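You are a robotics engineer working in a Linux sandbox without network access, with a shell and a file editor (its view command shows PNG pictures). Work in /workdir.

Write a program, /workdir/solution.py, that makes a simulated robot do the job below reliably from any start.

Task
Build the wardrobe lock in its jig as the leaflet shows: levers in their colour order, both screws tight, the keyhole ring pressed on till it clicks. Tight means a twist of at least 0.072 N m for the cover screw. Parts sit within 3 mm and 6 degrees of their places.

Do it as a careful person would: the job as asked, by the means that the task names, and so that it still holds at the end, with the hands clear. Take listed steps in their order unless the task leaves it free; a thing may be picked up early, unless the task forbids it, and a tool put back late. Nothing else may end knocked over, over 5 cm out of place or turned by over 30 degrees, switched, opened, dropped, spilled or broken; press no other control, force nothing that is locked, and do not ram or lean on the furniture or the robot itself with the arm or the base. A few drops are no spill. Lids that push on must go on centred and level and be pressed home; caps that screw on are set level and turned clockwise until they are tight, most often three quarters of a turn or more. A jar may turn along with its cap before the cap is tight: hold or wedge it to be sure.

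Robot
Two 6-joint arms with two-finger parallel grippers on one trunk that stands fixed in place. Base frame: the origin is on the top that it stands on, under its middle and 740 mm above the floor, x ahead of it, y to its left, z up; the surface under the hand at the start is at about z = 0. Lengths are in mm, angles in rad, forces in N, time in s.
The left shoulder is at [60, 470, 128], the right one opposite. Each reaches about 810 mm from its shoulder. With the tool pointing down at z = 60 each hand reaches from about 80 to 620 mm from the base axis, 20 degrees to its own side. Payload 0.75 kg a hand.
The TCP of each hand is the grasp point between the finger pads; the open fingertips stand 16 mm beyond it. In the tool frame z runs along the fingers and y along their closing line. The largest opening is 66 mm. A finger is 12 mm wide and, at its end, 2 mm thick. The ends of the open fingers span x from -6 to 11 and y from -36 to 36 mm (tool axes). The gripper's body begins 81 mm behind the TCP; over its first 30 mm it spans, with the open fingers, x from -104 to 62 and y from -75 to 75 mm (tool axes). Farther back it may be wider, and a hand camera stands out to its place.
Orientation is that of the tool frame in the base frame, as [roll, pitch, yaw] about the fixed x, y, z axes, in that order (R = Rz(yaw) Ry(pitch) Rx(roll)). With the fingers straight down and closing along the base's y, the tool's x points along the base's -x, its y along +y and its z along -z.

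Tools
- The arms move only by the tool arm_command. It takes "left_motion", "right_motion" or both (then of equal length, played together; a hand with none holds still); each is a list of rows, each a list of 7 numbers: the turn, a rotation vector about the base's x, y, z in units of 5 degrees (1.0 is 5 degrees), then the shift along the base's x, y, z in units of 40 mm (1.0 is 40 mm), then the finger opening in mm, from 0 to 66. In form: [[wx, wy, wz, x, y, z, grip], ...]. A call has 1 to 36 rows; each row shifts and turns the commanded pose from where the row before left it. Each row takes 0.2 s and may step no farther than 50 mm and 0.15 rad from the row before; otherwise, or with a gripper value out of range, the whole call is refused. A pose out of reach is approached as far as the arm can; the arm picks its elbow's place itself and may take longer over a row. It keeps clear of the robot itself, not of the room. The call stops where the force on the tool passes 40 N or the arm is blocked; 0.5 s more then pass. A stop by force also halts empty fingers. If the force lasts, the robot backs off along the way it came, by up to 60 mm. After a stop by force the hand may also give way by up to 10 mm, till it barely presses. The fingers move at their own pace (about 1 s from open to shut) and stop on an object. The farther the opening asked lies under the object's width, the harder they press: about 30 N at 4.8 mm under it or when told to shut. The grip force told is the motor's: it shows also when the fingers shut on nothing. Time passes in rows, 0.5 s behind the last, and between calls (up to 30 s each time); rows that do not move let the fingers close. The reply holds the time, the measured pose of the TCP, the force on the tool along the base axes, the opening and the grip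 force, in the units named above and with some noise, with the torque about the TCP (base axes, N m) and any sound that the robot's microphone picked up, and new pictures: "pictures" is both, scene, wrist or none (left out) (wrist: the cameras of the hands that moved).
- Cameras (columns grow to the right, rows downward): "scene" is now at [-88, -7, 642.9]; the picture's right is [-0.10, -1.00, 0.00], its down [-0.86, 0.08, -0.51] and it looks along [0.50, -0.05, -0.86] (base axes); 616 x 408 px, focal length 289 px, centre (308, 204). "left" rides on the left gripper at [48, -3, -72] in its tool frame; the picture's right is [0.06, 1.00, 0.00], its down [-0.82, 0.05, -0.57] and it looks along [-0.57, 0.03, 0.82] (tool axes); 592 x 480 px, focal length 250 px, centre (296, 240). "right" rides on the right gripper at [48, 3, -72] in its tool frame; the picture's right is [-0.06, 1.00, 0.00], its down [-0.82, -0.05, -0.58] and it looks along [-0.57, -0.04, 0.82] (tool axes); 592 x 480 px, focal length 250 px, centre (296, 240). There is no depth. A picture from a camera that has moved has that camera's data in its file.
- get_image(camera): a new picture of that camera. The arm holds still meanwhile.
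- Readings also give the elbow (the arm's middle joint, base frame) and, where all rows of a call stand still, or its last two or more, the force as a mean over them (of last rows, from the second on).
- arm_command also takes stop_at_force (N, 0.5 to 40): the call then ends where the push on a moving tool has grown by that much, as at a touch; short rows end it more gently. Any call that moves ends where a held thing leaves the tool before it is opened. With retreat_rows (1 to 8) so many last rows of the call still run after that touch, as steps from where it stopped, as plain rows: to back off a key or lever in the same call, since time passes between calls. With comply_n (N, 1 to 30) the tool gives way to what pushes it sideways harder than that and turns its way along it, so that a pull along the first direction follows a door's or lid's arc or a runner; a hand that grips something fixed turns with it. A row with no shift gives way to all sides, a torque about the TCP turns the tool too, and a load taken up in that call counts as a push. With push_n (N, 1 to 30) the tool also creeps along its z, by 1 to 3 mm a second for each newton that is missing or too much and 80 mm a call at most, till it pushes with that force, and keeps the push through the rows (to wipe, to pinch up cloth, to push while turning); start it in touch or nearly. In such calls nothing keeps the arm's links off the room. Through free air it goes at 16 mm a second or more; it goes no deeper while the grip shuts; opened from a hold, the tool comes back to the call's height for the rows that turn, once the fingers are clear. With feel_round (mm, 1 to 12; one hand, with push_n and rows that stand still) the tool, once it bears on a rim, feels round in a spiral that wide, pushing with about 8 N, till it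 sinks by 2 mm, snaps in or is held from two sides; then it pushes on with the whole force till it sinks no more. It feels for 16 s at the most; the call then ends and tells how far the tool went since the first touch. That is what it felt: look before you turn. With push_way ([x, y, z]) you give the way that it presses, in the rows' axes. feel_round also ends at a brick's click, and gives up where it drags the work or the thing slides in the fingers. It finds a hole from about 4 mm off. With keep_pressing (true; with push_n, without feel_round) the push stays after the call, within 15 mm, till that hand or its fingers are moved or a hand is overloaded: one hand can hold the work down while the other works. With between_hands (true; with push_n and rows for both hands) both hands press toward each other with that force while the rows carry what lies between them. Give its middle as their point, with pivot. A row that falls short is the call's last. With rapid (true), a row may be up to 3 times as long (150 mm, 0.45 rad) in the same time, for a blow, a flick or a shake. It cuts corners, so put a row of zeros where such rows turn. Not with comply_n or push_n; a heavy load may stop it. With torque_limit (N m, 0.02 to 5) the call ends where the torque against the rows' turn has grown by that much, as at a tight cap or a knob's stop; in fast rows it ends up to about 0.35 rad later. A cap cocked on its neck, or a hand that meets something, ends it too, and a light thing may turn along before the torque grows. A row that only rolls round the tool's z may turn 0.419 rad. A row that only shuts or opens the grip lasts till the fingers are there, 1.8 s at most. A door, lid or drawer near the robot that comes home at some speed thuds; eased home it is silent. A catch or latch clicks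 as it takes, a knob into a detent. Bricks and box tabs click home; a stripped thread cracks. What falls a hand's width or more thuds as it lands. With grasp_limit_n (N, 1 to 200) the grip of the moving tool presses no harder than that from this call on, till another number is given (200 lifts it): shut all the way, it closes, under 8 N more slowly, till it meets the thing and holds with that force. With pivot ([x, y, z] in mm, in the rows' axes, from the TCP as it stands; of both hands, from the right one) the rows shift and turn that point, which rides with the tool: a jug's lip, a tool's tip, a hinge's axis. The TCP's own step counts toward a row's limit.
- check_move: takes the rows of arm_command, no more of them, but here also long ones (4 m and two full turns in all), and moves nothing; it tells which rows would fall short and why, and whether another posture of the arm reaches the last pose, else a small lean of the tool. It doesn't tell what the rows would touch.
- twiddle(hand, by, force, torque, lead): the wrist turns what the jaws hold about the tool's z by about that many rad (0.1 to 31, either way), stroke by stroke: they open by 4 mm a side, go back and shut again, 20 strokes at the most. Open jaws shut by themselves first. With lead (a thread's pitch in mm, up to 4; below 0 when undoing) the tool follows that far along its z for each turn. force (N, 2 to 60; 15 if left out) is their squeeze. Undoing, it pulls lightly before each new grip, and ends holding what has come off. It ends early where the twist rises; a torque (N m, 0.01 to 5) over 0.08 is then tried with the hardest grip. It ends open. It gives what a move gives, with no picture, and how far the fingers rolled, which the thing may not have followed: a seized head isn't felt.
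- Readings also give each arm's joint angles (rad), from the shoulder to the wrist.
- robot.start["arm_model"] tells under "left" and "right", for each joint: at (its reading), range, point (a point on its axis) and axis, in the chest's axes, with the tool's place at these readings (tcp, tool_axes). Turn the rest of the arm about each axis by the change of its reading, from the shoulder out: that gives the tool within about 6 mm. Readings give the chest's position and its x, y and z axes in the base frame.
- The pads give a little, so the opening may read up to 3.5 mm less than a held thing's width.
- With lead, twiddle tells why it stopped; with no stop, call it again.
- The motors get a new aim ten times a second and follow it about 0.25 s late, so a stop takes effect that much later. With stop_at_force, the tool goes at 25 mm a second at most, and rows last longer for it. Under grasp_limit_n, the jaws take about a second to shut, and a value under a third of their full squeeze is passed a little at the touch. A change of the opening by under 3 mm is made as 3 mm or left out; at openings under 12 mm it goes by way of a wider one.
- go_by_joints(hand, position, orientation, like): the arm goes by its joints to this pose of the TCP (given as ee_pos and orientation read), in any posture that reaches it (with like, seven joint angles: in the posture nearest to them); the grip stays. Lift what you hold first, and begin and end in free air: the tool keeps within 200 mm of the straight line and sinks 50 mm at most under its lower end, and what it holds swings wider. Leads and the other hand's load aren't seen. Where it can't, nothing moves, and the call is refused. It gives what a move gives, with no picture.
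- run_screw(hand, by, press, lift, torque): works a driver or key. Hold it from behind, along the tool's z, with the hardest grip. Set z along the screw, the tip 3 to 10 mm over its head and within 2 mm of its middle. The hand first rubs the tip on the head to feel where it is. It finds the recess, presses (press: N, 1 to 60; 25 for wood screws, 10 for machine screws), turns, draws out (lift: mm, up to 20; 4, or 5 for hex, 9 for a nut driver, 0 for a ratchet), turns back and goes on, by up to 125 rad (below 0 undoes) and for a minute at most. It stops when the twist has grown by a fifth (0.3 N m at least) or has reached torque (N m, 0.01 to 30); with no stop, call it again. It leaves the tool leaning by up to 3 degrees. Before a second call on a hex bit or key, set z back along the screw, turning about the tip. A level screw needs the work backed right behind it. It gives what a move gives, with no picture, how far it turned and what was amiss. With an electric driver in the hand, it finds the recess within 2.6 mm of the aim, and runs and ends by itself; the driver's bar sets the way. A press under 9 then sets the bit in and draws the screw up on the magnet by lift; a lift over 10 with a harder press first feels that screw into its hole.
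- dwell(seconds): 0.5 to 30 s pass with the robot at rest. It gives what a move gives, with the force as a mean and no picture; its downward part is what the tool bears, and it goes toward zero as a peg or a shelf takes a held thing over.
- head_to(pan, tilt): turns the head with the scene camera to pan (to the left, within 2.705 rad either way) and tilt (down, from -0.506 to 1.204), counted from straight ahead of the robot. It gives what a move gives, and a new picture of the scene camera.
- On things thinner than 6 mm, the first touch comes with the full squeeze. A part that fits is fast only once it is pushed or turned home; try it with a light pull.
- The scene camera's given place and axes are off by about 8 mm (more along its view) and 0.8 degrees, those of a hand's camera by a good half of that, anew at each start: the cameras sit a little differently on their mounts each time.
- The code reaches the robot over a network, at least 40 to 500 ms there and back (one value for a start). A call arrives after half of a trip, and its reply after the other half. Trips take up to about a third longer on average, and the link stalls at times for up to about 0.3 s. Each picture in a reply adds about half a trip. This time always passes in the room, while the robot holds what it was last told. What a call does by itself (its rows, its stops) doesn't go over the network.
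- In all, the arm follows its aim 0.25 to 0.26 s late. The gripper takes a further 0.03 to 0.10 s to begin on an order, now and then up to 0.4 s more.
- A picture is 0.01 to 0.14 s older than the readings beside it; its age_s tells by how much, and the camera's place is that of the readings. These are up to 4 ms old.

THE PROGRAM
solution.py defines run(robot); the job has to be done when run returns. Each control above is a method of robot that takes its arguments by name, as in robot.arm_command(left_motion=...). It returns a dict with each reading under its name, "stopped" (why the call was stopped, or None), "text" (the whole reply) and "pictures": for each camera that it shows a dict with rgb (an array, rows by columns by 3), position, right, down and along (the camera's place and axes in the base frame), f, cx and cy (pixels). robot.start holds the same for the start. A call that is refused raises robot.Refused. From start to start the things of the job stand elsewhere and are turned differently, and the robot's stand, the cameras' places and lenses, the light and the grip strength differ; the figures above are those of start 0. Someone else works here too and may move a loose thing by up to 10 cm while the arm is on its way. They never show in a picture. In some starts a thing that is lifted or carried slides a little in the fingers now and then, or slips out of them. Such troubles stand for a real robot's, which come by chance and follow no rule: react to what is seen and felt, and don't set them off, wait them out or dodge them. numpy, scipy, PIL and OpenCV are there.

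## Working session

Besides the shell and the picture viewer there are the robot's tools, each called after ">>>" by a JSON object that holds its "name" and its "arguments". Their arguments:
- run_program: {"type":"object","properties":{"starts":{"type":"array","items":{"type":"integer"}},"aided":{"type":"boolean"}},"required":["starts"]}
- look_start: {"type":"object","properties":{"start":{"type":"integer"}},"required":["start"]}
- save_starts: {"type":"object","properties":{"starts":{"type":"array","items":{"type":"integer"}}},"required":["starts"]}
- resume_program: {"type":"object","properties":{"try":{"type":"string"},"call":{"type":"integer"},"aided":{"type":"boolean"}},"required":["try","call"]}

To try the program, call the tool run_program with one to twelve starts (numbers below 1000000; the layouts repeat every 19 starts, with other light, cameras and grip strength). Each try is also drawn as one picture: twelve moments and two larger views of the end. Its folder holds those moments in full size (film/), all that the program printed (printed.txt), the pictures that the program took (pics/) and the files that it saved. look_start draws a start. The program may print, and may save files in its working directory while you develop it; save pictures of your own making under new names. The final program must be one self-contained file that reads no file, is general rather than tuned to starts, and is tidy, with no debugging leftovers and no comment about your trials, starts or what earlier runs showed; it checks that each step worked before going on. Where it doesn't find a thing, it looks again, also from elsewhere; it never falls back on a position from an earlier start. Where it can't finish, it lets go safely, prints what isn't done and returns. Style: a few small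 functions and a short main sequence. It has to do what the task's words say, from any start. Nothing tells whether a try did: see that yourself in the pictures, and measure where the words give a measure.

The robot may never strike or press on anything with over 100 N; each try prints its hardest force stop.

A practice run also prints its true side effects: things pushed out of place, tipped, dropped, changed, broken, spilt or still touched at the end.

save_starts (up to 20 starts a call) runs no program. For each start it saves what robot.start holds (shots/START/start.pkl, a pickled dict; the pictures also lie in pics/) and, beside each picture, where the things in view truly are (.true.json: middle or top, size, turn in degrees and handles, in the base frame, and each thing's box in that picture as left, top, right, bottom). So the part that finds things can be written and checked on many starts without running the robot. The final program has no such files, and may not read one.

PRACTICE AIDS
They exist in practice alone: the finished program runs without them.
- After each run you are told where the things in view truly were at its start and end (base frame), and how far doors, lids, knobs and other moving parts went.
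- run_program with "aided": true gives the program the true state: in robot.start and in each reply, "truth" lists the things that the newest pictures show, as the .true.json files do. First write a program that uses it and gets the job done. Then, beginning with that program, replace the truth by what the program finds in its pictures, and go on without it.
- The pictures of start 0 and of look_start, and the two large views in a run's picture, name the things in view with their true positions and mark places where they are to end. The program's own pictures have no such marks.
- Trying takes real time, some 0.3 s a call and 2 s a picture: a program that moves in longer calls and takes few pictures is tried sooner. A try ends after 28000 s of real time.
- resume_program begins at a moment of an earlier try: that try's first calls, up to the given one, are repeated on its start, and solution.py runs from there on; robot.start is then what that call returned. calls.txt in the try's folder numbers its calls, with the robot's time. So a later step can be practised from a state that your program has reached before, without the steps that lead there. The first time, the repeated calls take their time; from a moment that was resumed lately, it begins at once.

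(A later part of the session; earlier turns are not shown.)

```bash
cd /workdir && cat src/85_fasten.py src/90_main.py hooks.py src/27_catalog.py
```

```text
# ---------------------------------------------------------------- turning and pressing

HEAD_TOP = RIM + 6.3  # of a screw that is down
WOUND = -2.75  # the last joint's angle, counted clockwise, at which a stroke begins
FIRM = 0.18  # N m at the wrist: what the screws need, the wrist's own friction and a margin


def over(arm, tip, point, roll):
    """The tool's pose with the tip on the point, the wrist as straight above it as the arm allows, and the last joint at roll."""
    wrist = shift(z=-arm.chain.hand)
    reach = apply(inv(wrist), tip)
    across = np.cross(unit((point - arm.chain.shoulder) * (1, 1, 0)), (0, 0, 1))
    for lean in range(9):
        T = pose(point) @ turn(across, lean) @ DOWN @ shift(z=-norm(reach)) @ inv(wrist)
        if within_reach(arm.joints(raised(T, 12))):
            break
    T = arm.tool_at(np.r_[arm.joints(T)[:5], roll * arm.chain.sense])
    return T @ wrist @ from_twist(np.r_[0, 0, 0, np.cross(unit(reach), (0, 0, 1))]) @ inv(wrist)


def hover(bench, tip, place, opening, roll):
    """Bring the handier arm's open fingers over a place in the lock. Returns the arm and its tool's pose there."""
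    point = apply(bench.jig, place)
    arm = min(bench.arms, key=lambda arm: bench.strain(arm, over(arm, tip, point, roll)) + norm(arm.chain.shoulder - point) / 100)
    arm.opening = opening
    bench.go(arm, raised(over(arm, tip, point, roll), 30))
    return arm, over(arm, tip, apply(sight_lock(bench, arm.look())[1], place), roll)


def square(bench, case, cover):
    """Line the cover up with the case by closing the fingers across both, at the end that its pins leave loose."""
    grasp = [shift(-33, 0, RIM) @ turn("z", yaw) @ turn("y", pitch) @ DOWN @ pose((0, 0, 3) - TIP)
             for pitch in (0, -10, 10, -20, 20) for yaw in (0, 180)]
    arm, grasp = min(((arm, T) for arm in bench.arms for T in grasp), key=lambda way: bench.strain(way[0], bench.jig @ way[1]) + 9 * way[1][2, 0] ** 2)
    arm.opening = OPEN
    bench.go(arm, raised(bench.jig @ grasp, 30))
    T = sight_lock(bench, arm.look())[0] @ bench.built[case] @ grasp
    arm.settle(raised(T, 14))
    left = arm.lower(T, 3)
    arm.rest_on_friction()
    arm.grip(0)
    note(' square', left, arm.width, tw(inv(T) @ arm.tool), tw(inv(bench.built[case] @ cover.seat) @ bench.built[cover]))  #D
    let_go(arm, OPEN)
    del bench.built[cover]
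    fit, jig, seat = sight_seat(bench, arm, cover)
    note(' squared', fit.score, tw(inv(seat) @ fit.T))  #D
    bench.built[case], bench.built[cover] = inv(jig) @ seat @ inv(cover.seat), inv(jig) @ fit.T


def run_down(bench, screw):
    """Turn the screw down with the fingers until it bears on the cover."""
    pinch = np.array([0.5, 0, 16])
    arm, T = hover(bench, pinch, (*screw.seat[:2, 3], RIM + 3), 18, WOUND)
    for _ in range(7):
        arm.settle(raised(T, 14), [pinch], tolerance=0.8)
        left = arm.lower(T, 2)
        arm.rest_on_friction()
        arm.grip(0)
        before = arm.width, apply(arm.tool, pinch) - apply(T, pinch)  #D
        arm.send(arm.rolling(-2 * WOUND))
        note('  spun', left, *before, arm.width, apply(arm.tool, pinch) - apply(T, pinch), np.degrees(arm.read[5]), arm.reply[arm.hand + '_wrist_torque'][2])  #D
        arm.grip(18)
        arm.lift(20)
        arm.look(); note('   ', screws())  #D


def aim_driver(bench, arm, screw):
    """Bring the driver's tip just over the screw. Returns the tool's pose on the screw."""
    place = (*screw.seat[:2, 3], HEAD_TOP - 2)
    head = apply(bench.jig, place)
    for height, tolerance in ((12, 2), (7, 0.6)):
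        arm.settle(raised(over(arm, arm.held[:3, 3], head, WOUND), height), [arm.held[:3, 3]], tolerance, rise=14)
        sight_driver(arm)
        head = apply(sight_lock(bench, arm.view(), [(SCREWDRIVER, arm.tool @ arm.held)])[1], place)
        note(' tip', (arm.tool @ arm.held)[:3, 3] - head)  #D
    return over(arm, arm.held[:3, 3], head, WOUND)


def stroke(arm, tip, T):
    """Bear on the screw with the driver's tip and turn step by step. True once the screw is tight."""
    arm.lower(T)
    arm.send(arm.rows(arm.aim + arm.load(7, tip), 3))
    start = apply(arm.tool, tip)
    for _ in range(27):
        arm.send(arm.rolling(0.2, tip))
        note('  rolled', apply(arm.tool, tip) - apply(T, tip), arm.twist)  #D
        if norm((apply(arm.tool, tip) - start)[:2]) > 4:
            return False
        if arm.twist > 0.7 * FIRM and np.mean([arm.send(arm.rest()) * arm.twist for _ in range(5)]) > FIRM:
            return True
    return False


def tighten(bench, screws):
    """Tighten the screws with the driver, and put the driver back."""
    arm, origin = ready_driver(bench)
    loose = list(screws)
    for _ in range(16):
        if not loose or not holding(arm, DRIVER):
            break
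        T = aim_driver(bench, arm, loose[0])
        screw = loose.pop(0)
        loose += [] if stroke(arm, arm.held[:3, 3], T) else [screw]
        arm.send(arm.rows(np.r_[arm.aim[:5], arm.read[5] - 0.02 * arm.chain.sense]))
        arm.lift(22)
        arm.look(); note(' stroke', len(loose), globals()['screws']())  #D
    if holding(arm, DRIVER):
        return_driver(bench, arm, *origin)
    if loose:
        raise Unfinished(f"the {loose[0].name} is not tight")


def press_home(bench, ring):
    """Press on the ring's top with the fingertips until it clicks."""
    for force in (20, 30, 30, 30):
        if any(arm.clicked for arm in bench.arms):
            return
        arm, T = hover(bench, TIP, apply(ring.seat, (0, 0, 8)), 13.5, 0)
        arm.settle(raised(T, 14), tolerance=0.7)
        left = arm.lower(raised(T, 1))
        arm.send(arm.rest(20), push_n=force, push_way=[0, 0, -1])
        note('  pressed', force, left, tw(inv(T) @ arm.tool), arm.reply[arm.hand + '_contact_force'], arm.width, extra(arm.reply))  #D
        arm.aim = arm.read
        arm.lift(45)
        arm.look(); note('   ', true(ring))  #D
    raise Unfinished("the keyhole ring did not click")


# ---------------------------------------------------------------- the job

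def build(bench):
    case, *works, cover, first, second, ring = list_parts()
    bench.clear()
    calibrate(bench)
    survey(bench)
    checkpoint(bench, 'survey')  #D
    for part in (case, *works, cover):
        install(bench, part)
    square(bench, case, cover)
    survey(bench)
    for screw in (first, second):
        install(bench, screw)
    for screw in (first, second):
        run_down(bench, screw)
    checkpoint(bench, 'run down')  #D
    tighten(bench, (first, second))
    checkpoint(bench, 'tight')  #D
    install(bench, ring)
    press_home(bench, ring)


def run(robot):
    bench = Bench(robot)
    LOG['bench'] = bench  #D
    try:
        build(bench)
    except Unfinished as problem:
        print("Not done:", problem)
    bench.clear()


# ---- development hooks
import pickle, time, traceback, os
np.set_printoptions(precision=1, suppress=True, linewidth=170)
LOG = dict(looks=[], truth={}, notes=[], marks={}, moves=[])
CALLS = [0]
def note(*a):
    line = '%d/%d ' % (CALLS[0], len(LOG['looks']) - 1) + ' '.join('%.2f' % x if isinstance(x, float) else str(np.array(x) if isinstance(x, list) else x) for x in a)
    LOG['notes'].append(line)
def _truths(part):
    key = {'case': 'lock case', 'bolt': 'lock bolt', 'cover': 'lock cover', 'screwdriver': 'cross screwdriver'}.get(part.name, 'cover screw' if 'screw' in part.name else part.name.replace(' lever', ' lock lever'))
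    return [t for t in LOG.get('now') or [] if t['name'] == key]
def true(part): return [(t['centre'], t['yaw'], t['tilt']) for t in _truths(part)].__repr__().replace('.0', '')
def err(part, T):
    p = part.shape.points; c = apply(T, (p.min(0) + p.max(0)) / 2 + [0, 0, -1 if part.shape is COVER or 'lever' in part.name else 0])
    return min([c - t['centre'] for t in _truths(part)], key=norm, default=c)
def state(bench):
    return dict(jig=bench.jig, leaflets=bench.leaflets, built={p.name: T for p, T in bench.built.items()},
                arms=[(a.offsets, a.mount, a.aim, a.opening) for a in bench.arms], views=[v.index for v in bench.views], call=CALLS[0])
def checkpoint(bench, name):
    LOG['marks'][name] = state(bench); note('==== done', name)
class Spy:
    def __init__(s, robot): s._r = robot; s.start = robot.start; s.Refused = robot.Refused; s.note(robot.start)
    def note(s, r):
        if r.get('pictures') and 'truth' in r: LOG['now'] = r['truth']
    def __getattr__(s, name):
        def call(**k):
            r = getattr(s._r, name)(**k); CALLS[0] += 1; s.note(r)
            if r['stopped'] or 'out of reach' in r['text']: note('   !!', name, r['stopped'], [l for l in r['text'].split('\n') if 'out of reach' in l].__repr__())
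            for l in r['text'].split('\n'):
                if l.startswith(('sound', 'heard')) or 'microphone' in l: note('   ))', l)
            return r
        return call
def restore(robot, run, mark, parts):
    L = pickle.load(open('/workdir/runs/%s/log.pkl' % run, 'rb')); S = L['marks'][mark]
    b = Bench(SimpleNamespace(start=L['start'])); b.robot = robot; b.jig, b.leaflets = S['jig'], S['leaflets']
    LOG['start'] = L['start']; CALLS[0] = S['call']
    for a, (a.offsets, a.mount, a.aim, a.opening) in [(a, x) for a, x in zip(b.arms, S['arms'])]: a.robot, a.reply = robot, robot.start
    b.built = {p: S['built'][p.name] for p in parts if p.name in S['built']}
    for i in S['views']:
        l = L['looks'][i]; LOG['looks'].append(l)
        v = View(dict(rgb=cv2.imdecode(l['jpg'], 1), f=l['f'], cx=296, cy=240, right=[1, 0, 0], down=[0, 1, 0], along=[0, 0, 1], position=[0, 0, 0]), l['camera'])
        mask_fingers(v, l['tool'], l['width']); v.index = len(LOG['looks']) - 1; b.views.append(v)
    return b
_look = Arm.look
def look(self):
    v = _look(self)
    LOG['looks'].append(dict(h=self.hand, call=CALLS[0], jpg=cv2.imencode('.jpg', self.picture['rgb'], [cv2.IMWRITE_JPEG_QUALITY, 96, cv2.IMWRITE_JPEG_SAMPLING_FACTOR, cv2.IMWRITE_JPEG_SAMPLING_FACTOR_444])[1], f=self.picture['f'], camera=v.camera, tool=self.tool, width=self.width, truth=LOG.get('now')))
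    v.index = len(LOG['looks']) - 1
    return v
Arm.look = look
_send = Arm.send
def send(self, rows, **k):
    aim = self.aim.copy(); ok = _send(self, rows, **k); r = self.reply
    LOG['moves'].append((CALLS[0], self.hand, ok and 'push_n' not in k, aim, self.read, r[self.hand + '_contact_force'], r[self.hand + '_wrist_torque'], self.width, r[self.hand + '_grasp_force']))
    return ok
Arm.send = send
_run = run
def run(robot):
    t = time.process_time(); LOG['start'] = robot.start
    try: _run(Spy(robot))
    except Exception: print(traceback.format_exc()[-400:])
    print('cpu %.0f' % (time.process_time() - t), 'looks', len(LOG['looks']), 'calls', CALLS[0])
    if 'bench' in LOG: LOG['end'] = state(LOG.pop('bench'))
    pickle.dump(LOG, open('log.pkl', 'wb')); open('notes.txt', 'w').write('\n'.join(LOG['notes']) + '\n')
def screws(): return str([(t['centre'], t['yaw'], t['tilt']) for t in LOG.get('now') or [] if 'screw' in t['name'] and 'cross' not in t['name'] and t['centre'][2] > 20]).replace('.0', '')
def extra(r): return ' | '.join(l for l in r['text'].split('\n') if not l.startswith(('time_s', 'left_', 'right_', 'chest', 'head', 'left joints', 'right joints')))
def tw(T): return to_twist(T) * [1, 1, 1, 57.3, 57.3, 57.3]


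@dataclass(eq=False)
class Part:
    """What the program knows of a part. Points are in the part's own frame."""
    name: str
    shape: Shape
    seat: np.ndarray  # its pose in the lock
    entry: float  # how far above its seat it first meets the lock
    keys: list  # the points that have to be lined up
    grip: tuple  # the point between the pads
    depth: float  # how far the fingertips reach past that point
    width: float
    paint: tuple  # its tint against that of wood
    patch: list  # points that show the paint
    size: tuple  # the length and breadth of the painted patch
    levels: tuple  # heights at which it may rest
    rests: tuple = (np.eye(4),)  # the ways it may lie
    leans: tuple = ()  # further tilts that it may have
    holds: tuple = ()  # other places to grip it, from grip, that serve to move it out of a corner
    round: bool = False
    play: float = 0.5  # how well it has to be lined up
    plain: float = 0.58  # the least belief in a fit that shows the part plainly
    fallen: bool = False

    @property
    def middle(self):
        return np.mean(self.patch, 0)


STEEL, BRASS = (-0.35, -0.07, 0.25), (0.33, 0.35, 0.3)
LEVERS = [("red", 16, (0.35, -0.75, -0.17)), ("white", 13, (-0.34, -0.08, 0.55)), ("blue", 18, (-0.87, -0.19, -0.05)),
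          ("purple", 14, (-0.54, -0.76, -0.05)), ("green", 17, (-0.39, 0.58, -0.15)), ("black", 15, (-0.34, -0.13, -0.4))]
PROPPED = [turn("x", a) @ turn("y", b) for a in (-7, 0, 7) for b in (-7, 0, 7)]


def dots(xs, ys, z):
    return [(x, y, z) for x in xs for y in ys]


def list_parts():
    """The parts in the leaflet's order."""
    rolled = [turn("x", a) for a in (-45, -33, -20, 0, 20, 33, 45)]
    parts = [
        Part("case", CASE, np.eye(4), 9.7, dots((-25, 25), [0], 0), (0, 0, 15), 6, 58,
             STEEL, dots(range(-30, 31, 15), (-9, 0, 14), FLOOR), (104, 58), (0, 10), leans=PROPPED,
             holds=dots((-25, 25), [0], 0), play=0.8),
        Part("bolt", BOLT, shift(-11, 10, FLOOR), 26, [(-41, 0, 0), (15, 0, 0)], (-50, 0, 10), 4, 19.6,
             STEEL, dots((-15, 10, 22, 32), (-2, 6), 2) + dots((-48, -36), (-5, 5), 15.7), (110, 20), (0, 12, 22),
             leans=PROPPED, holds=[(16, 0, 0), (36, 0, -7), (75, 0, -7)]),
        Part("key barrel", BARREL, shift(*KEY, FLOOR), 14.5, [(0, 0, 0)], (0, 0, 22), 4.5, 12,
             BRASS, loop(arc(0, 0, 4.2), 28), (12, 12), (0, 10), round=True, plain=0.48),
        Part("guide sleeve", SLEEVE, shift(*GUIDE, FLOOR), 14.5, [(0, 0, 0)], (0, 0, 13.5), 3.5, 10.7,
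             (-0.26, -0.07, -0.5), loop(arc(0, 0, 4), 17), (11, 11), (0, 10), round=True)]
    for i, (colour, belly, paint) in enumerate(LEVERS):
        z = FLOOR + LEAF * (i + 1)
        parts.append(Part(colour + " lever", lever_shape(belly), shift(*PIVOT, z), 29 - z, [(0, 0, 0)], (-5, 0, 1.2), 3, 19,
                          paint, dots([-51], (-6, 0, 6), 2) + dots((-44, -36, -28), (-8, 8.3), 2), (34, 24), (0, 12, 22),
                          leans=rolled, holds=dots((-15, -44), [0], 0)))
    parts.append(Part("cover", COVER, shift(z=RIM), 10, [(*KEY, 0), (*PIVOT, 0)], (0, 0, 1), 2.5, 58,
                      STEEL, dots((-40, -20, 0, 20, 42), (-5, 3, 20), 2), (104, 58), (0, 12, 22),
                      leans=PROPPED, holds=dots((-25, 25), [0], 0)))
    for side, boss in zip(("first", "second"), BOSSES):
        parts.append(Part(side + " screw", SCREW, shift(*boss, RIM - 2), 4, [(0, 0, 0)], (0, 0, 11.5), 2.5, 8.6,
                          (-0.27, -0.03, 0.1), [(0, 0, z) for z in (3, 5, 7, 10, 11, 12)], (14, 7), (0, 10),
                          rests=[shift(z=1.9) @ turn("y", 75)], round=True, plain=0.45))
    parts.append(Part("keyhole ring", RING, shift(*KEY, RIM + 2), 8, [(0, 0, 0)], (0, 0, 4.5), 3, 22,
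                      BRASS, loop(arc(0, 0, 8), 8), (22, 22), (0, 10), round=True, plain=0.52))
    return parts


def resting(part, R):
    """The pose of the part turned by R with its lowest point on the table."""
    return shift(z=-apply(R, part.shape.points)[:, 2].min()) @ R


def tumbled(part):
    """The part as it may lie after a fall."""
    if part is DRIVER:
        turns = [turn("y", a) for a in (-95, -87, -80)]
    elif part.round:
        turns = [turn("y", a) for a in {RING: (0, 30, 180), SCREW: (0, 40, 75, 180)}.get(part.shape, (0, 30, 60, 90, 120, 180))]
    else:
        turns = [turn("x", a) for a in (0, -22, 22, 180)] + [turn("y", a) for a in (-15, 15)]
        turns += [turn("x", a) for a in (-90, 90) if part.shape is BOLT]
    return replace(part, rests=[resting(part, R) for R in turns], levels=(0, 11, 22, 35), leans=PROPPED, fallen=True)


DRIVER = Part("screwdriver", SCREWDRIVER, shift(53, 12, 13) @ turn("z", 180), 0, [(0, 0, 0)], (0, 0, 165), 8, 31.3,
              (-0.39, -0.04, -0.2), dots([13], (-6, 0, 6), 135) + dots([14], (-6, 0, 6), 176), (62, 32), (0,),
              rests=[shift(z=6) @ turn("y", -87)], plain=0.5)
```

```bash
cd /workdir && ./build.sh hooks.py && cat src/30_view.py src/32_search.py
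```

```text
1818 solution.py


# ---------------------------------------------------------------- pictures and edge fits

class View:
    """A picture with the pose of its camera and a mask of the pixels that the fingers leave free."""

    def __init__(self, picture, camera=None):
        self.rgb, self.f = picture["rgb"], picture["f"]
        self.centre = np.array([picture["cx"], picture["cy"]]) - 0.5
        axes = np.array([picture["right"], picture["down"], picture["along"]]).T
        self.camera = pose(picture["position"], axes) if camera is None else camera
        self.free = np.ones(self.rgb.shape[:2], "u1")
        image = cv2.GaussianBlur(self.rgb.astype("f4"), (0, 0), 0.7)
        self.level = np.median(image[:200:3, ::3])
        self.log = np.log(image + 0.5 * self.level + 2)
        grain = norm(np.diff(self.log[:200:2], axis=1), axis=2)
        self.faint = max(0.03, 3.5 * np.median(grain))
        self.fields = {}

    @property
    def eye(self):
        return self.camera[:3, 3]

    @cached_property
    def tint(self):
        """Each pixel's warmth (red over blue), greenness and brightness, as logarithms."""
        r, g, b = np.moveaxis(np.log(cv2.GaussianBlur(self.rgb.astype("f4"), (0, 0), 0.8) + 0.06 * self.level + 1), 2, 0)
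        return np.dstack([r - b, 2 * g - r - b, (r + g + b) / 3]).astype("f4")

    @cached_property
    def contrast(self):
        """The tint less that of the bare wood nearby."""
        warmth, green, _ = np.moveaxis(self.tint, 2, 0)
        wood = ((warmth - 0.12) / 0.2).clip(0, 1) ** 2 * (np.abs(green - 0.08) < 0.11) * self.free
        sums = np.dstack([self.tint * wood[..., None], wood]).astype("f4")
        sums = cv2.blur(sums, (51, 51)) + 0.15 * sums.mean((0, 1)) + 1e-6
        return self.tint - sums[..., :3] / sums[..., 3:]

    @cached_property
    def specks(self):
        """How much each pixel looks like a small grey thing: colder than wood, with edges that run every way."""
        def blur(image, by):
            return cv2.GaussianBlur(image.astype("f4"), (0, 0), by)
        slope = np.dstack(np.gradient(self.tint[..., 2]))
        dx, dy = np.moveaxis(slope / (norm(slope, axis=2, keepdims=True) + 0.06), 2, 0)
        xx, yy, xy = blur(dx * dx, 3.5), blur(dy * dy, 3.5), blur(dx * dy, 3.5)
        grey = (blur(self.contrast[..., 0], 1.5) / -0.2).clip(0, 1)
        return blur(grey, 2) * (xx + yy - np.hypot(xx - yy, 2 * xy)) * cv2.erode(self.free, np.ones((9, 9)))

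    def likeness(self, paint, points):
        """How well the picture has the paint's contrast at the points, from 0 to 1."""
        pixels, hue = self.project(points), np.array(paint[:2])
        contrast = self.sample(self.contrast, pixels)
        if norm(hue) > 0.45:  # a strong colour may be stronger still
            contrast[..., :2] /= np.maximum(1, contrast[..., :2] @ hue / (hue @ hue))[..., None]
        off = (contrast - paint) / np.r_[0.06 + 0.33 * np.abs(hue), 0.38]
        return np.exp(-0.5 * (off ** 2).sum(-1)) * self.sample(self.free, pixels, cv2.INTER_NEAREST)

    def project(self, points):
        p = apply(inv(self.camera), points)
        return self.f * p[..., :2] / np.maximum(p[..., 2:], 1) + self.centre

    def on_plane(self, pixel, z):
        ray = self.camera[:3, :3] @ np.r_[(pixel - self.centre) / self.f, 1]
        return self.eye + ray * (z - self.eye[2]) / min(ray[2], -0.05)

    def sample(self, image, pixels, how=cv2.INTER_LINEAR):
        return cv2.remap(image, pixels.astype("f4"), None, how)

    def sees(self, points):
        pixels = self.project(points).reshape(1, -1, 2)
        inside = ((pixels > 3) & (pixels < np.array(self.free.shape[::-1]) - 4)).all(2)
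        return (inside & (self.sample(self.free, pixels, cv2.INTER_NEAREST) > 0))[0]

    def edge_field(self, slack):
        """For eight directions: how sure it is that such an edge passes near each pixel."""
        if slack not in self.fields:
            dx, dy = (cv2.Sobel(self.log, cv2.CV_32F, 1 - k, k) / 8 for k in (0, 1))
            xx, yy, xy = (dx * dx).sum(2), (dy * dy).sum(2), (dx * dy).sum(2)
            power, way = xx + yy, 0.5 * np.arctan2(2 * xy, xx - yy)
            ridge = power > 0.4 * cv2.dilate(power, np.ones((3, 3)))
            strength = ridge * power / (power + (1.5 * self.faint) ** 2)
            near = cv2.getStructuringElement(cv2.MORPH_ELLIPSE, (2 * int(slack) + 1,) * 2)
            layers = []
            for k in range(8):
                layer = cv2.dilate(strength * np.cos(way - k * np.pi / 8).astype("f4") ** 8, near)
                layer = cv2.GaussianBlur(layer, (0, 0), 0.5 * slack)
                layer -= 0.5 * cv2.blur(layer, (25, 25))
                layer[self.free == 0] = layer[:, [0, -1]] = layer[[0, -1]] = 0.2
                layers.append(layer)
            self.fields[slack] = np.array(layers)
        return self.fields[slack]

    def find_edges(self, pixels, normals, reach):
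        """Offset of the likeliest edge along each normal, and its strength from 0 to 1."""
        s = np.arange(-np.ceil(2 * reach) - 1, np.ceil(2 * reach) + 1.1, 0.5)
        line = pixels[:, None] + normals[:, None] * s[:, None]
        across = normals[:, None, ::-1] * (1, -1)
        profile = sum(self.sample(self.log, line + k * across) for k in (-1, 0, 1)) / 3
        slope = norm(profile[:, 2:] - profile[:, :-2], axis=2)
        before, here, after = slope[:, :-2], slope[:, 1:-1], slope[:, 2:]
        strength = (here >= before) * (here > after) * here ** 2 / (here ** 2 + self.faint ** 2)
        liking = strength * here ** 0.3 * np.exp(-0.5 * (s[2:-2] / reach) ** 2)
        best = np.arange(len(pixels)), liking.argmax(1)
        bend = np.minimum(before[best] + after[best] - 2 * here[best], -1e-6)
        offset = s[2:-2][best[1]] + np.clip(0.25 * (before[best] - after[best]) / bend, -0.3, 0.3)
        return offset, strength[best]


def visible_edges(view, shape, T, others=(), cropped=True):
    """The shape's edge points and tangents that the view shows, in the shape's frame."""
    eye = apply(inv(T), view.eye)
    points, tangents = shape.edges(eye)
    keep = norm(np.cross(tangents, unit(points - eye)), axis=1) > 0.25
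    if cropped:
        keep &= view.sees(apply(T, points))
    for other, place in [(shape, T), *others]:
        if keep.any():
            keep[keep] = ~other.hides(apply(inv(place) @ T, points[keep]), apply(inv(place), view.eye))
    return points[keep], tangents[keep]


def edge_terms(view, points, tangents, T, reach):
    """Pixel offsets to the edges found, their strengths, and their slopes to a twist of T."""
    seen = inv(view.camera) @ T
    p = apply(seen, points)
    pixels = view.f * p[:, :2] / p[:, 2:] + view.centre
    t = tangents @ seen[:3, :3].T
    normals = unit(t[:, :2] - p[:, :2] / p[:, 2:] * t[:, 2:])[:, ::-1] * (1, -1)
    offset, strength = view.find_edges(pixels, normals, reach)
    slope = np.c_[normals, -(normals * p[:, :2]).sum(1) / p[:, 2]] * view.f / p[:, 2:] @ seen[:3, :3]
    return offset, strength, np.c_[slope, np.cross(points, slope)]


class Fit:
    """A fitted pose T, with the share of its edges that were found (score), their number and
    the information matrix about a twist of T."""

    def __init__(self, T, score=0.0, count=0, information=np.zeros((6, 6))):
        self.T, self.score, self.count, self.information = T, score, count, information
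        self.merit = score * count / (count + 10)


def fit_edges(views, shape, T, sigma, others=(), reaches=(4, 3, 2, 1.5, 1, 1, 0.7, 0.7), about=None):
    """Fit the shape's pose from the guess T, which is good to sigma in the frame about."""
    frame = np.eye(4) if about is None else inv(T) @ about
    R, lever = frame[:3, :3], np.cross(np.eye(3), frame[:3, 3])
    to_frame = np.block([[R.T, -R.T @ lever], [np.zeros((3, 3)), R.T]]) / np.array(sigma)[:, None]
    prior, guess = to_frame.T @ to_frame, T
    for i, reach in enumerate(reaches):
        if i % 3 == 0:
            shown = [(view, *visible_edges(view, shape, T, others)) for view in views]
        terms = [edge_terms(*seen, T, reach) for seen in shown if len(seen[1])]
        if not terms:
            return Fit(guess)
        offset, strength, slope = (np.concatenate(part) for part in zip(*terms))
        step, away = np.zeros(6), to_twist(inv(guess) @ T)
        for _ in range(3):
            weight = strength / (1 + ((offset - slope @ step) / (0.6 * reach)) ** 2) ** 2 / max(1, reach) ** 2
            information = slope.T * weight @ slope
            step = np.linalg.solve(information + prior, slope.T @ (weight * offset) - prior @ away)
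        T = T @ from_twist(step)
    score = np.mean(strength * np.exp(-0.5 * ((offset - slope @ step) / 0.7) ** 2))
    return Fit(T, score, len(offset), information)


def search_edges(view, shape, guesses, offsets, others=(), slack=1.5, keep=3):
    """The poses, among the guesses shifted by the offsets, whose edges match the picture best."""
    field, found = view.edge_field(slack), []
    moves = offsets @ view.camera[:3, :3]
    for T in guesses:
        points, tangents = visible_edges(view, shape, T, others, cropped=False)
        thin = slice(None, None, len(points) // 120 + 1)
        seen = inv(view.camera) @ T
        p, t = apply(seen, points[thin]), tangents[thin] @ seen[:3, :3].T
        if len(p) < 6 or p[:, 2].min() < 20:
            continue
        way = t[:, :2] - p[:, :2] / p[:, 2:] * t[:, 2:]
        layer = np.round(np.arctan2(way[:, 0], -way[:, 1]) * 8 / np.pi).astype(int) % 8
        p = (p + moves[:, None]).astype("f4")
        pixels = (view.f * p[..., :2] / p[..., 2:] + view.centre + 0.5).astype(int)
        u, v = (pixels[..., k].clip(0, field.shape[2 - k] - 1) for k in (0, 1))
        score = field[layer, v, u].mean(1)
        for _ in range(keep):
            best = score.argmax()
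            found.append((score[best], pose(offsets[best]) @ T))
            score[norm(offsets - offsets[best], axis=1) < 2 * slack * p[0, 0, 2] / view.f + 1] = -1
    return [T for _, T in sorted(found, key=lambda hit: -hit[0])[:keep]]


def lattice(span, step, heights=(0,)):
    """Offsets within a level disc, at each of the heights."""
    line = np.arange(-(span // step), span // step + 0.5) * step
    grid = np.stack(np.meshgrid(line, line, heights), -1).reshape(-1, 3)
    return grid[norm(grid[:, :2], axis=1) <= span + step / 2]


def locate(views, shape, guesses, span, sigma, others=(), heights=(0,), keep=3):
    """Search round the guesses in the first view, then fit the best matches to all. Returns the best fit."""
    view = views[0]
    per_pixel = apply(inv(view.camera), guesses[0][:3, 3])[2] / view.f
    step = max(1.5 * per_pixel, span / 25)
    slack = min(4, max(1.5, round(step / max(per_pixel, 0.1))))
    matches = search_edges(view, shape, guesses, lattice(span, step, heights), others, slack, keep)
    reaches = (slack + len(views), slack + len(views) - 1, 2, 1.5, 1, 1, 0.7, 0.7)
    fits = [fit_edges(views, shape, T, sigma, others, reaches, pose(apply(T, shape.points.mean(0)))) for T in matches]
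    return max(fits, key=lambda fit: fit.merit, default=Fit(guesses[0]))
```

>>> {"name": "run_program", "arguments": {"starts": [3,7,18,4], "aided": true}}

```text
start 3: the program ran to its end; ended at 2434 s after 981 calls; force stops 1, the hardest at 51 N; side effects: none; picture: runs/047_start3/film.png
truly, at the start (base frame, mm): lock case middle [214.0, -266.0, 27.0], turned 90.0 degrees; lock bolt middle [313.0, -239.0, 31.0], turned -90.0 degrees; guide sleeve middle [155.0, 87.0, 9.0], turned 66.0 degrees; key barrel middle [328.0, 73.0, 14.0], turned 80.0 degrees; red lock lever middle [352.0, 250.0, 23.0], turned -90.0 degrees; white lock lever middle [233.0, 178.0, 23.0], turned -93.0 degrees; blue lock lever middle [293.0, 250.0, 23.0], turned -89.0 degrees; purple lock lever middle [352.0, 158.0, 23.0], turned -90.0 degrees; green lock lever middle [230.0, 258.0, 23.0], turned -90.0 degrees; black lock lever middle [295.0, 169.0, 23.0], turned -89.0 degrees; lock cover middle [388.0, -247.0, 23.0], turned -90.0 degrees; cover screw middle [462.0, -295.0, 4.0], turned -47.0 degrees; keyhole ring middle [442.0, -14.0, 4.0], turned 49.0 degrees; lock leaflet middle [582.0, -30.0, 133.0], turned -90.0 degrees; cross screwdriver middle [378.0, -397.0, 15.0], turned 26.0 degrees; new spring middle [243.0, 510.0, 20.0], turned -90.0 degrees
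truly, at the end (base frame, mm): lock case middle [253.0, -30.0, 27.0], turned -91.0 degrees; lock bolt middle [263.0, -20.0, 24.0], turned -90.0 degrees; key barrel middle [236.0, -30.0, 29.0], turned 144.0 degrees; lock cover middle [253.0, -30.0, 34.0], turned -90.0 degrees; cover screw middle [235.0, -71.0, 32.0], turned -95.0 degrees; cover screw middle [236.0, 11.0, 32.0], turned 123.0 degrees; keyhole ring middle [236.0, -30.0, 39.0], turned -100.0 degrees; cross screwdriver middle [375.0, -396.0, 15.0], turned 23.0 degrees; new spring middle [243.0, 510.0, 20.0], turned -90.0 degrees; latch tongue middle [293.0, 690.0, 87.0], turned -90.0 degrees; bridge plate middle [283.0, 690.0, 92.0], turned -90.0 degrees; handle leaflet middle [582.0, 690.0, 133.0], turned -90.0 degrees
cpu 351 looks 193 calls 981

start 7: the program ran to its end; ended at 1033 s after 348 calls; force stops 0; side effects: none; picture: runs/047_start7/film.png
truly, at the start (base frame, mm): lock case middle [156.0, -214.0, 22.0], turned -3.0 degrees; lock bolt middle [313.0, -239.0, 31.0], turned -90.0 degrees; guide sleeve middle [103.0, -35.0, 9.0], turned 35.0 degrees; key barrel middle [165.0, 74.0, 14.0], turned -16.0 degrees; red lock lever middle [354.0, 255.0, 23.0], turned -85.0 degrees; white lock lever middle [231.0, 178.0, 23.0], turned -84.0 degrees; blue lock lever middle [296.0, 244.0, 23.0], turned -89.0 degrees; purple lock lever middle [352.0, 158.0, 23.0], turned -90.0 degrees; green lock lever middle [235.0, 265.0, 23.0], turned -94.0 degrees; black lock lever middle [291.0, 158.0, 23.0], turned -90.0 degrees; lock cover middle [391.0, -237.0, 23.0], turned -87.0 degrees; keyhole ring middle [444.0, -69.0, 4.0], turned 67.0 degrees; lock leaflet middle [582.0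, -30.0, 133.0], turned -90.0 degrees; new spring middle [243.0, 510.0, 20.0], turned -90.0 degrees; cross screwdriver middle [353.0, -401.0, 15.0], turned 30.0 degrees
truly, at the end (base frame, mm): lock case middle [254.0, -29.0, 27.0], turned -90.0 degrees; lock bolt middle [264.0, -18.0, 24.0], turned -90.0 degrees; guide sleeve middle [247.0, 1.0, 24.0], turned -171.0 degrees; key barrel middle [237.0, -29.0, 29.0], turned -11.0 degrees; red lock lever middle [261.0, -38.0, 19.0], turned -89.0 degrees; white lock lever middle [231.0, 178.0, 23.0], turned -84.0 degrees; blue lock lever middle [296.0, 244.0, 23.0], turned -89.0 degrees; purple lock lever middle [352.0, 158.0, 23.0], turned -90.0 degrees; green lock lever middle [235.0, 265.0, 23.0], turned -94.0 degrees; black lock lever middle [291.0, 158.0, 23.0], turned -90.0 degrees; lock cover middle [391.0, -237.0, 23.0], turned -87.0 degrees; cover screw middle [169.0, -20.0, 4.0], turned 116.0 degrees; keyhole ring middle [444.0, -69.0, 4.0], turned 67.0 degrees; cross screwdriver middle [353.0, -401.0, 15.0], turned 30.0 degrees; new spring middle [243.0, 510.0, 20.0], turned -90.0 degrees; latch tongue middle [293.0, 690.0, 87.0], turned -90.0 degrees
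Not done: the red lever could not be picked up
cpu 541 looks 81 calls 348

start 18: the program ran to its end; ended at 2977 s after 862 calls; force stops 2, the hardest at 54 N; side effects: none; picture: runs/047_start18/film.png
truly, at the start (base frame, mm): lock case middle [164.0, -149.0, 22.0], turned -109.0 degrees; lock bolt middle [313.0, -189.0, 31.0], turned -90.0 degrees; guide sleeve middle [254.0, 139.0, 9.0], turned -161.0 degrees; key barrel middle [140.0, 49.0, 14.0], turned 104.0 degrees; red lock lever middle [354.0, 314.0, 23.0], turned -86.0 degrees; white lock lever middle [234.0, 220.0, 23.0], turned -92.0 degrees; blue lock lever middle [290.0, 308.0, 23.0], turned -90.0 degrees; purple lock lever middle [352.0, 208.0, 23.0], turned -90.0 degrees; green lock lever middle [230.0, 308.0, 23.0], turned -90.0 degrees; black lock lever middle [292.0, 204.0, 23.0], turned -86.0 degrees; lock cover middle [396.0, -187.0, 23.0], turned -93.0 degrees; cover screw middle [336.0, 53.0, 4.0], turned -155.0 degrees; keyhole ring middle [75.0, 188.0, 4.0], turned 0.0 degrees; lock leaflet middle [547.0, -15.0, 133.0], turned -91.0 degrees; new spring middle [243.0, 560.0, 20.0], turned -90.0 degrees; cross screwdriver middle [254.0, -358.0, 15.0], turned 23.0 degrees
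truly, at the end (base frame, mm): lock case middle [254.0, 20.0, 27.0], turned -90.0 degrees; lock bolt middle [264.0, 30.0, 24.0], turned -90.0 degrees; red lock lever middle [354.0, 314.0, 23.0], turned -86.0 degrees; white lock lever middle [232.0, 223.0, 23.0], turned -93.0 degrees; blue lock lever middle [290.0, 308.0, 23.0], turned -90.0 degrees; purple lock lever middle [352.0, 208.0, 23.0], turned -90.0 degrees; green lock lever middle [230.0, 308.0, 23.0], turned -90.0 degrees; black lock lever middle [286.0, 205.0, 23.0], turned -86.0 degrees; lock cover middle [396.0, -187.0, 23.0], turned -93.0 degrees; keyhole ring middle [75.0, 188.0, 4.0], turned 0.0 degrees; cross screwdriver middle [254.0, -358.0, 15.0], turned 23.0 degrees; new spring middle [243.0, 560.0, 20.0], turned -90.0 degrees; latch tongue middle [293.0, 740.0, 87.0], turned -90.0 degrees; bridge plate middle [283.0, 740.0, 92.0], turned -90.0 degrees; handle leaflet middle [581.0, 740.0, 133.0], turned -90.0 degrees
Not done: the guide sleeve was not found
cpu 972 looks 311 calls 862

start 4: the program ran to its end; ended at 940 s after 292 calls; force stops 2, the hardest at 51 N; side effects: none; picture: runs/047_start4/film.png
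truly, at the start (base frame, mm): lock case middle [90.0, -142.0, 21.0], turned 14.0 degrees; lock bolt middle [227.0, -188.0, 21.0], turned -83.0 degrees; guide sleeve middle [73.0, 222.0, 9.0], turned 141.0 degrees; key barrel middle [276.0, -42.0, 14.0], turned 150.0 degrees; red lock lever middle [301.0, 308.0, 23.0], turned -90.0 degrees; white lock lever middle [182.0, 208.0, 23.0], turned -90.0 degrees; blue lock lever middle [240.0, 308.0, 23.0], turned -90.0 degrees; purple lock lever middle [301.0, 223.0, 23.0], turned -92.0 degrees; green lock lever middle [182.0, 302.0, 23.0], turned -86.0 degrees; black lock lever middle [241.0, 208.0, 23.0], turned -90.0 degrees; lock cover middle [338.0, -190.0, 23.0], turned -90.0 degrees; cover screw middle [360.0, 75.0, 4.0], turned -166.0 degrees; cover screw middle [282.0, 120.0, 4.0], turned -22.0 degrees; keyhole ring middle [280.0, 11.0, 4.0], turned -79.0 degrees; lock leaflet middle [503.0, 42.0, 133.0], turned -86.0 degrees; cross screwdriver middle [336.0, -294.0, 15.0], turned 3.0 degrees
truly, at the end (base frame, mm): lock case middle [203.0, 20.0, 27.0], turned -90.0 degrees; lock bolt middle [213.0, 30.0, 24.0], turned -90.0 degrees; guide sleeve middle [73.0, 222.0, 9.0], turned 141.0 degrees; key barrel middle [186.0, 20.0, 29.0], turned 90.0 degrees; red lock lever middle [279.0, 307.0, 13.0], turned -96.0 degrees; white lock lever middle [182.0, 208.0, 23.0], turned -90.0 degrees; blue lock lever middle [240.0, 308.0, 23.0], turned -90.0 degrees; purple lock lever middle [295.0, 229.0, 24.0], turned -90.0 degrees; green lock lever middle [182.0, 302.0, 23.0], turned -86.0 degrees; black lock lever middle [268.0, 208.0, 13.0], turned -86.0 degrees; lock cover middle [338.0, -190.0, 23.0], turned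 -90.0 degrees; cover screw middle [282.0, 120.0, 4.0], turned -22.0 degrees; keyhole ring middle [280.0, 11.0, 4.0], turned -79.0 degrees; cross screwdriver middle [336.0, -294.0, 15.0], turned 3.0 degrees; new spring middle [193.0, 560.0, 20.0], turned -90.0 degrees; handle leaflet middle [532.0, 740.0, 133.0], turned -90.0 degrees
Not done: the key barrel could not be picked up
cpu 209 looks 82 calls 292
```

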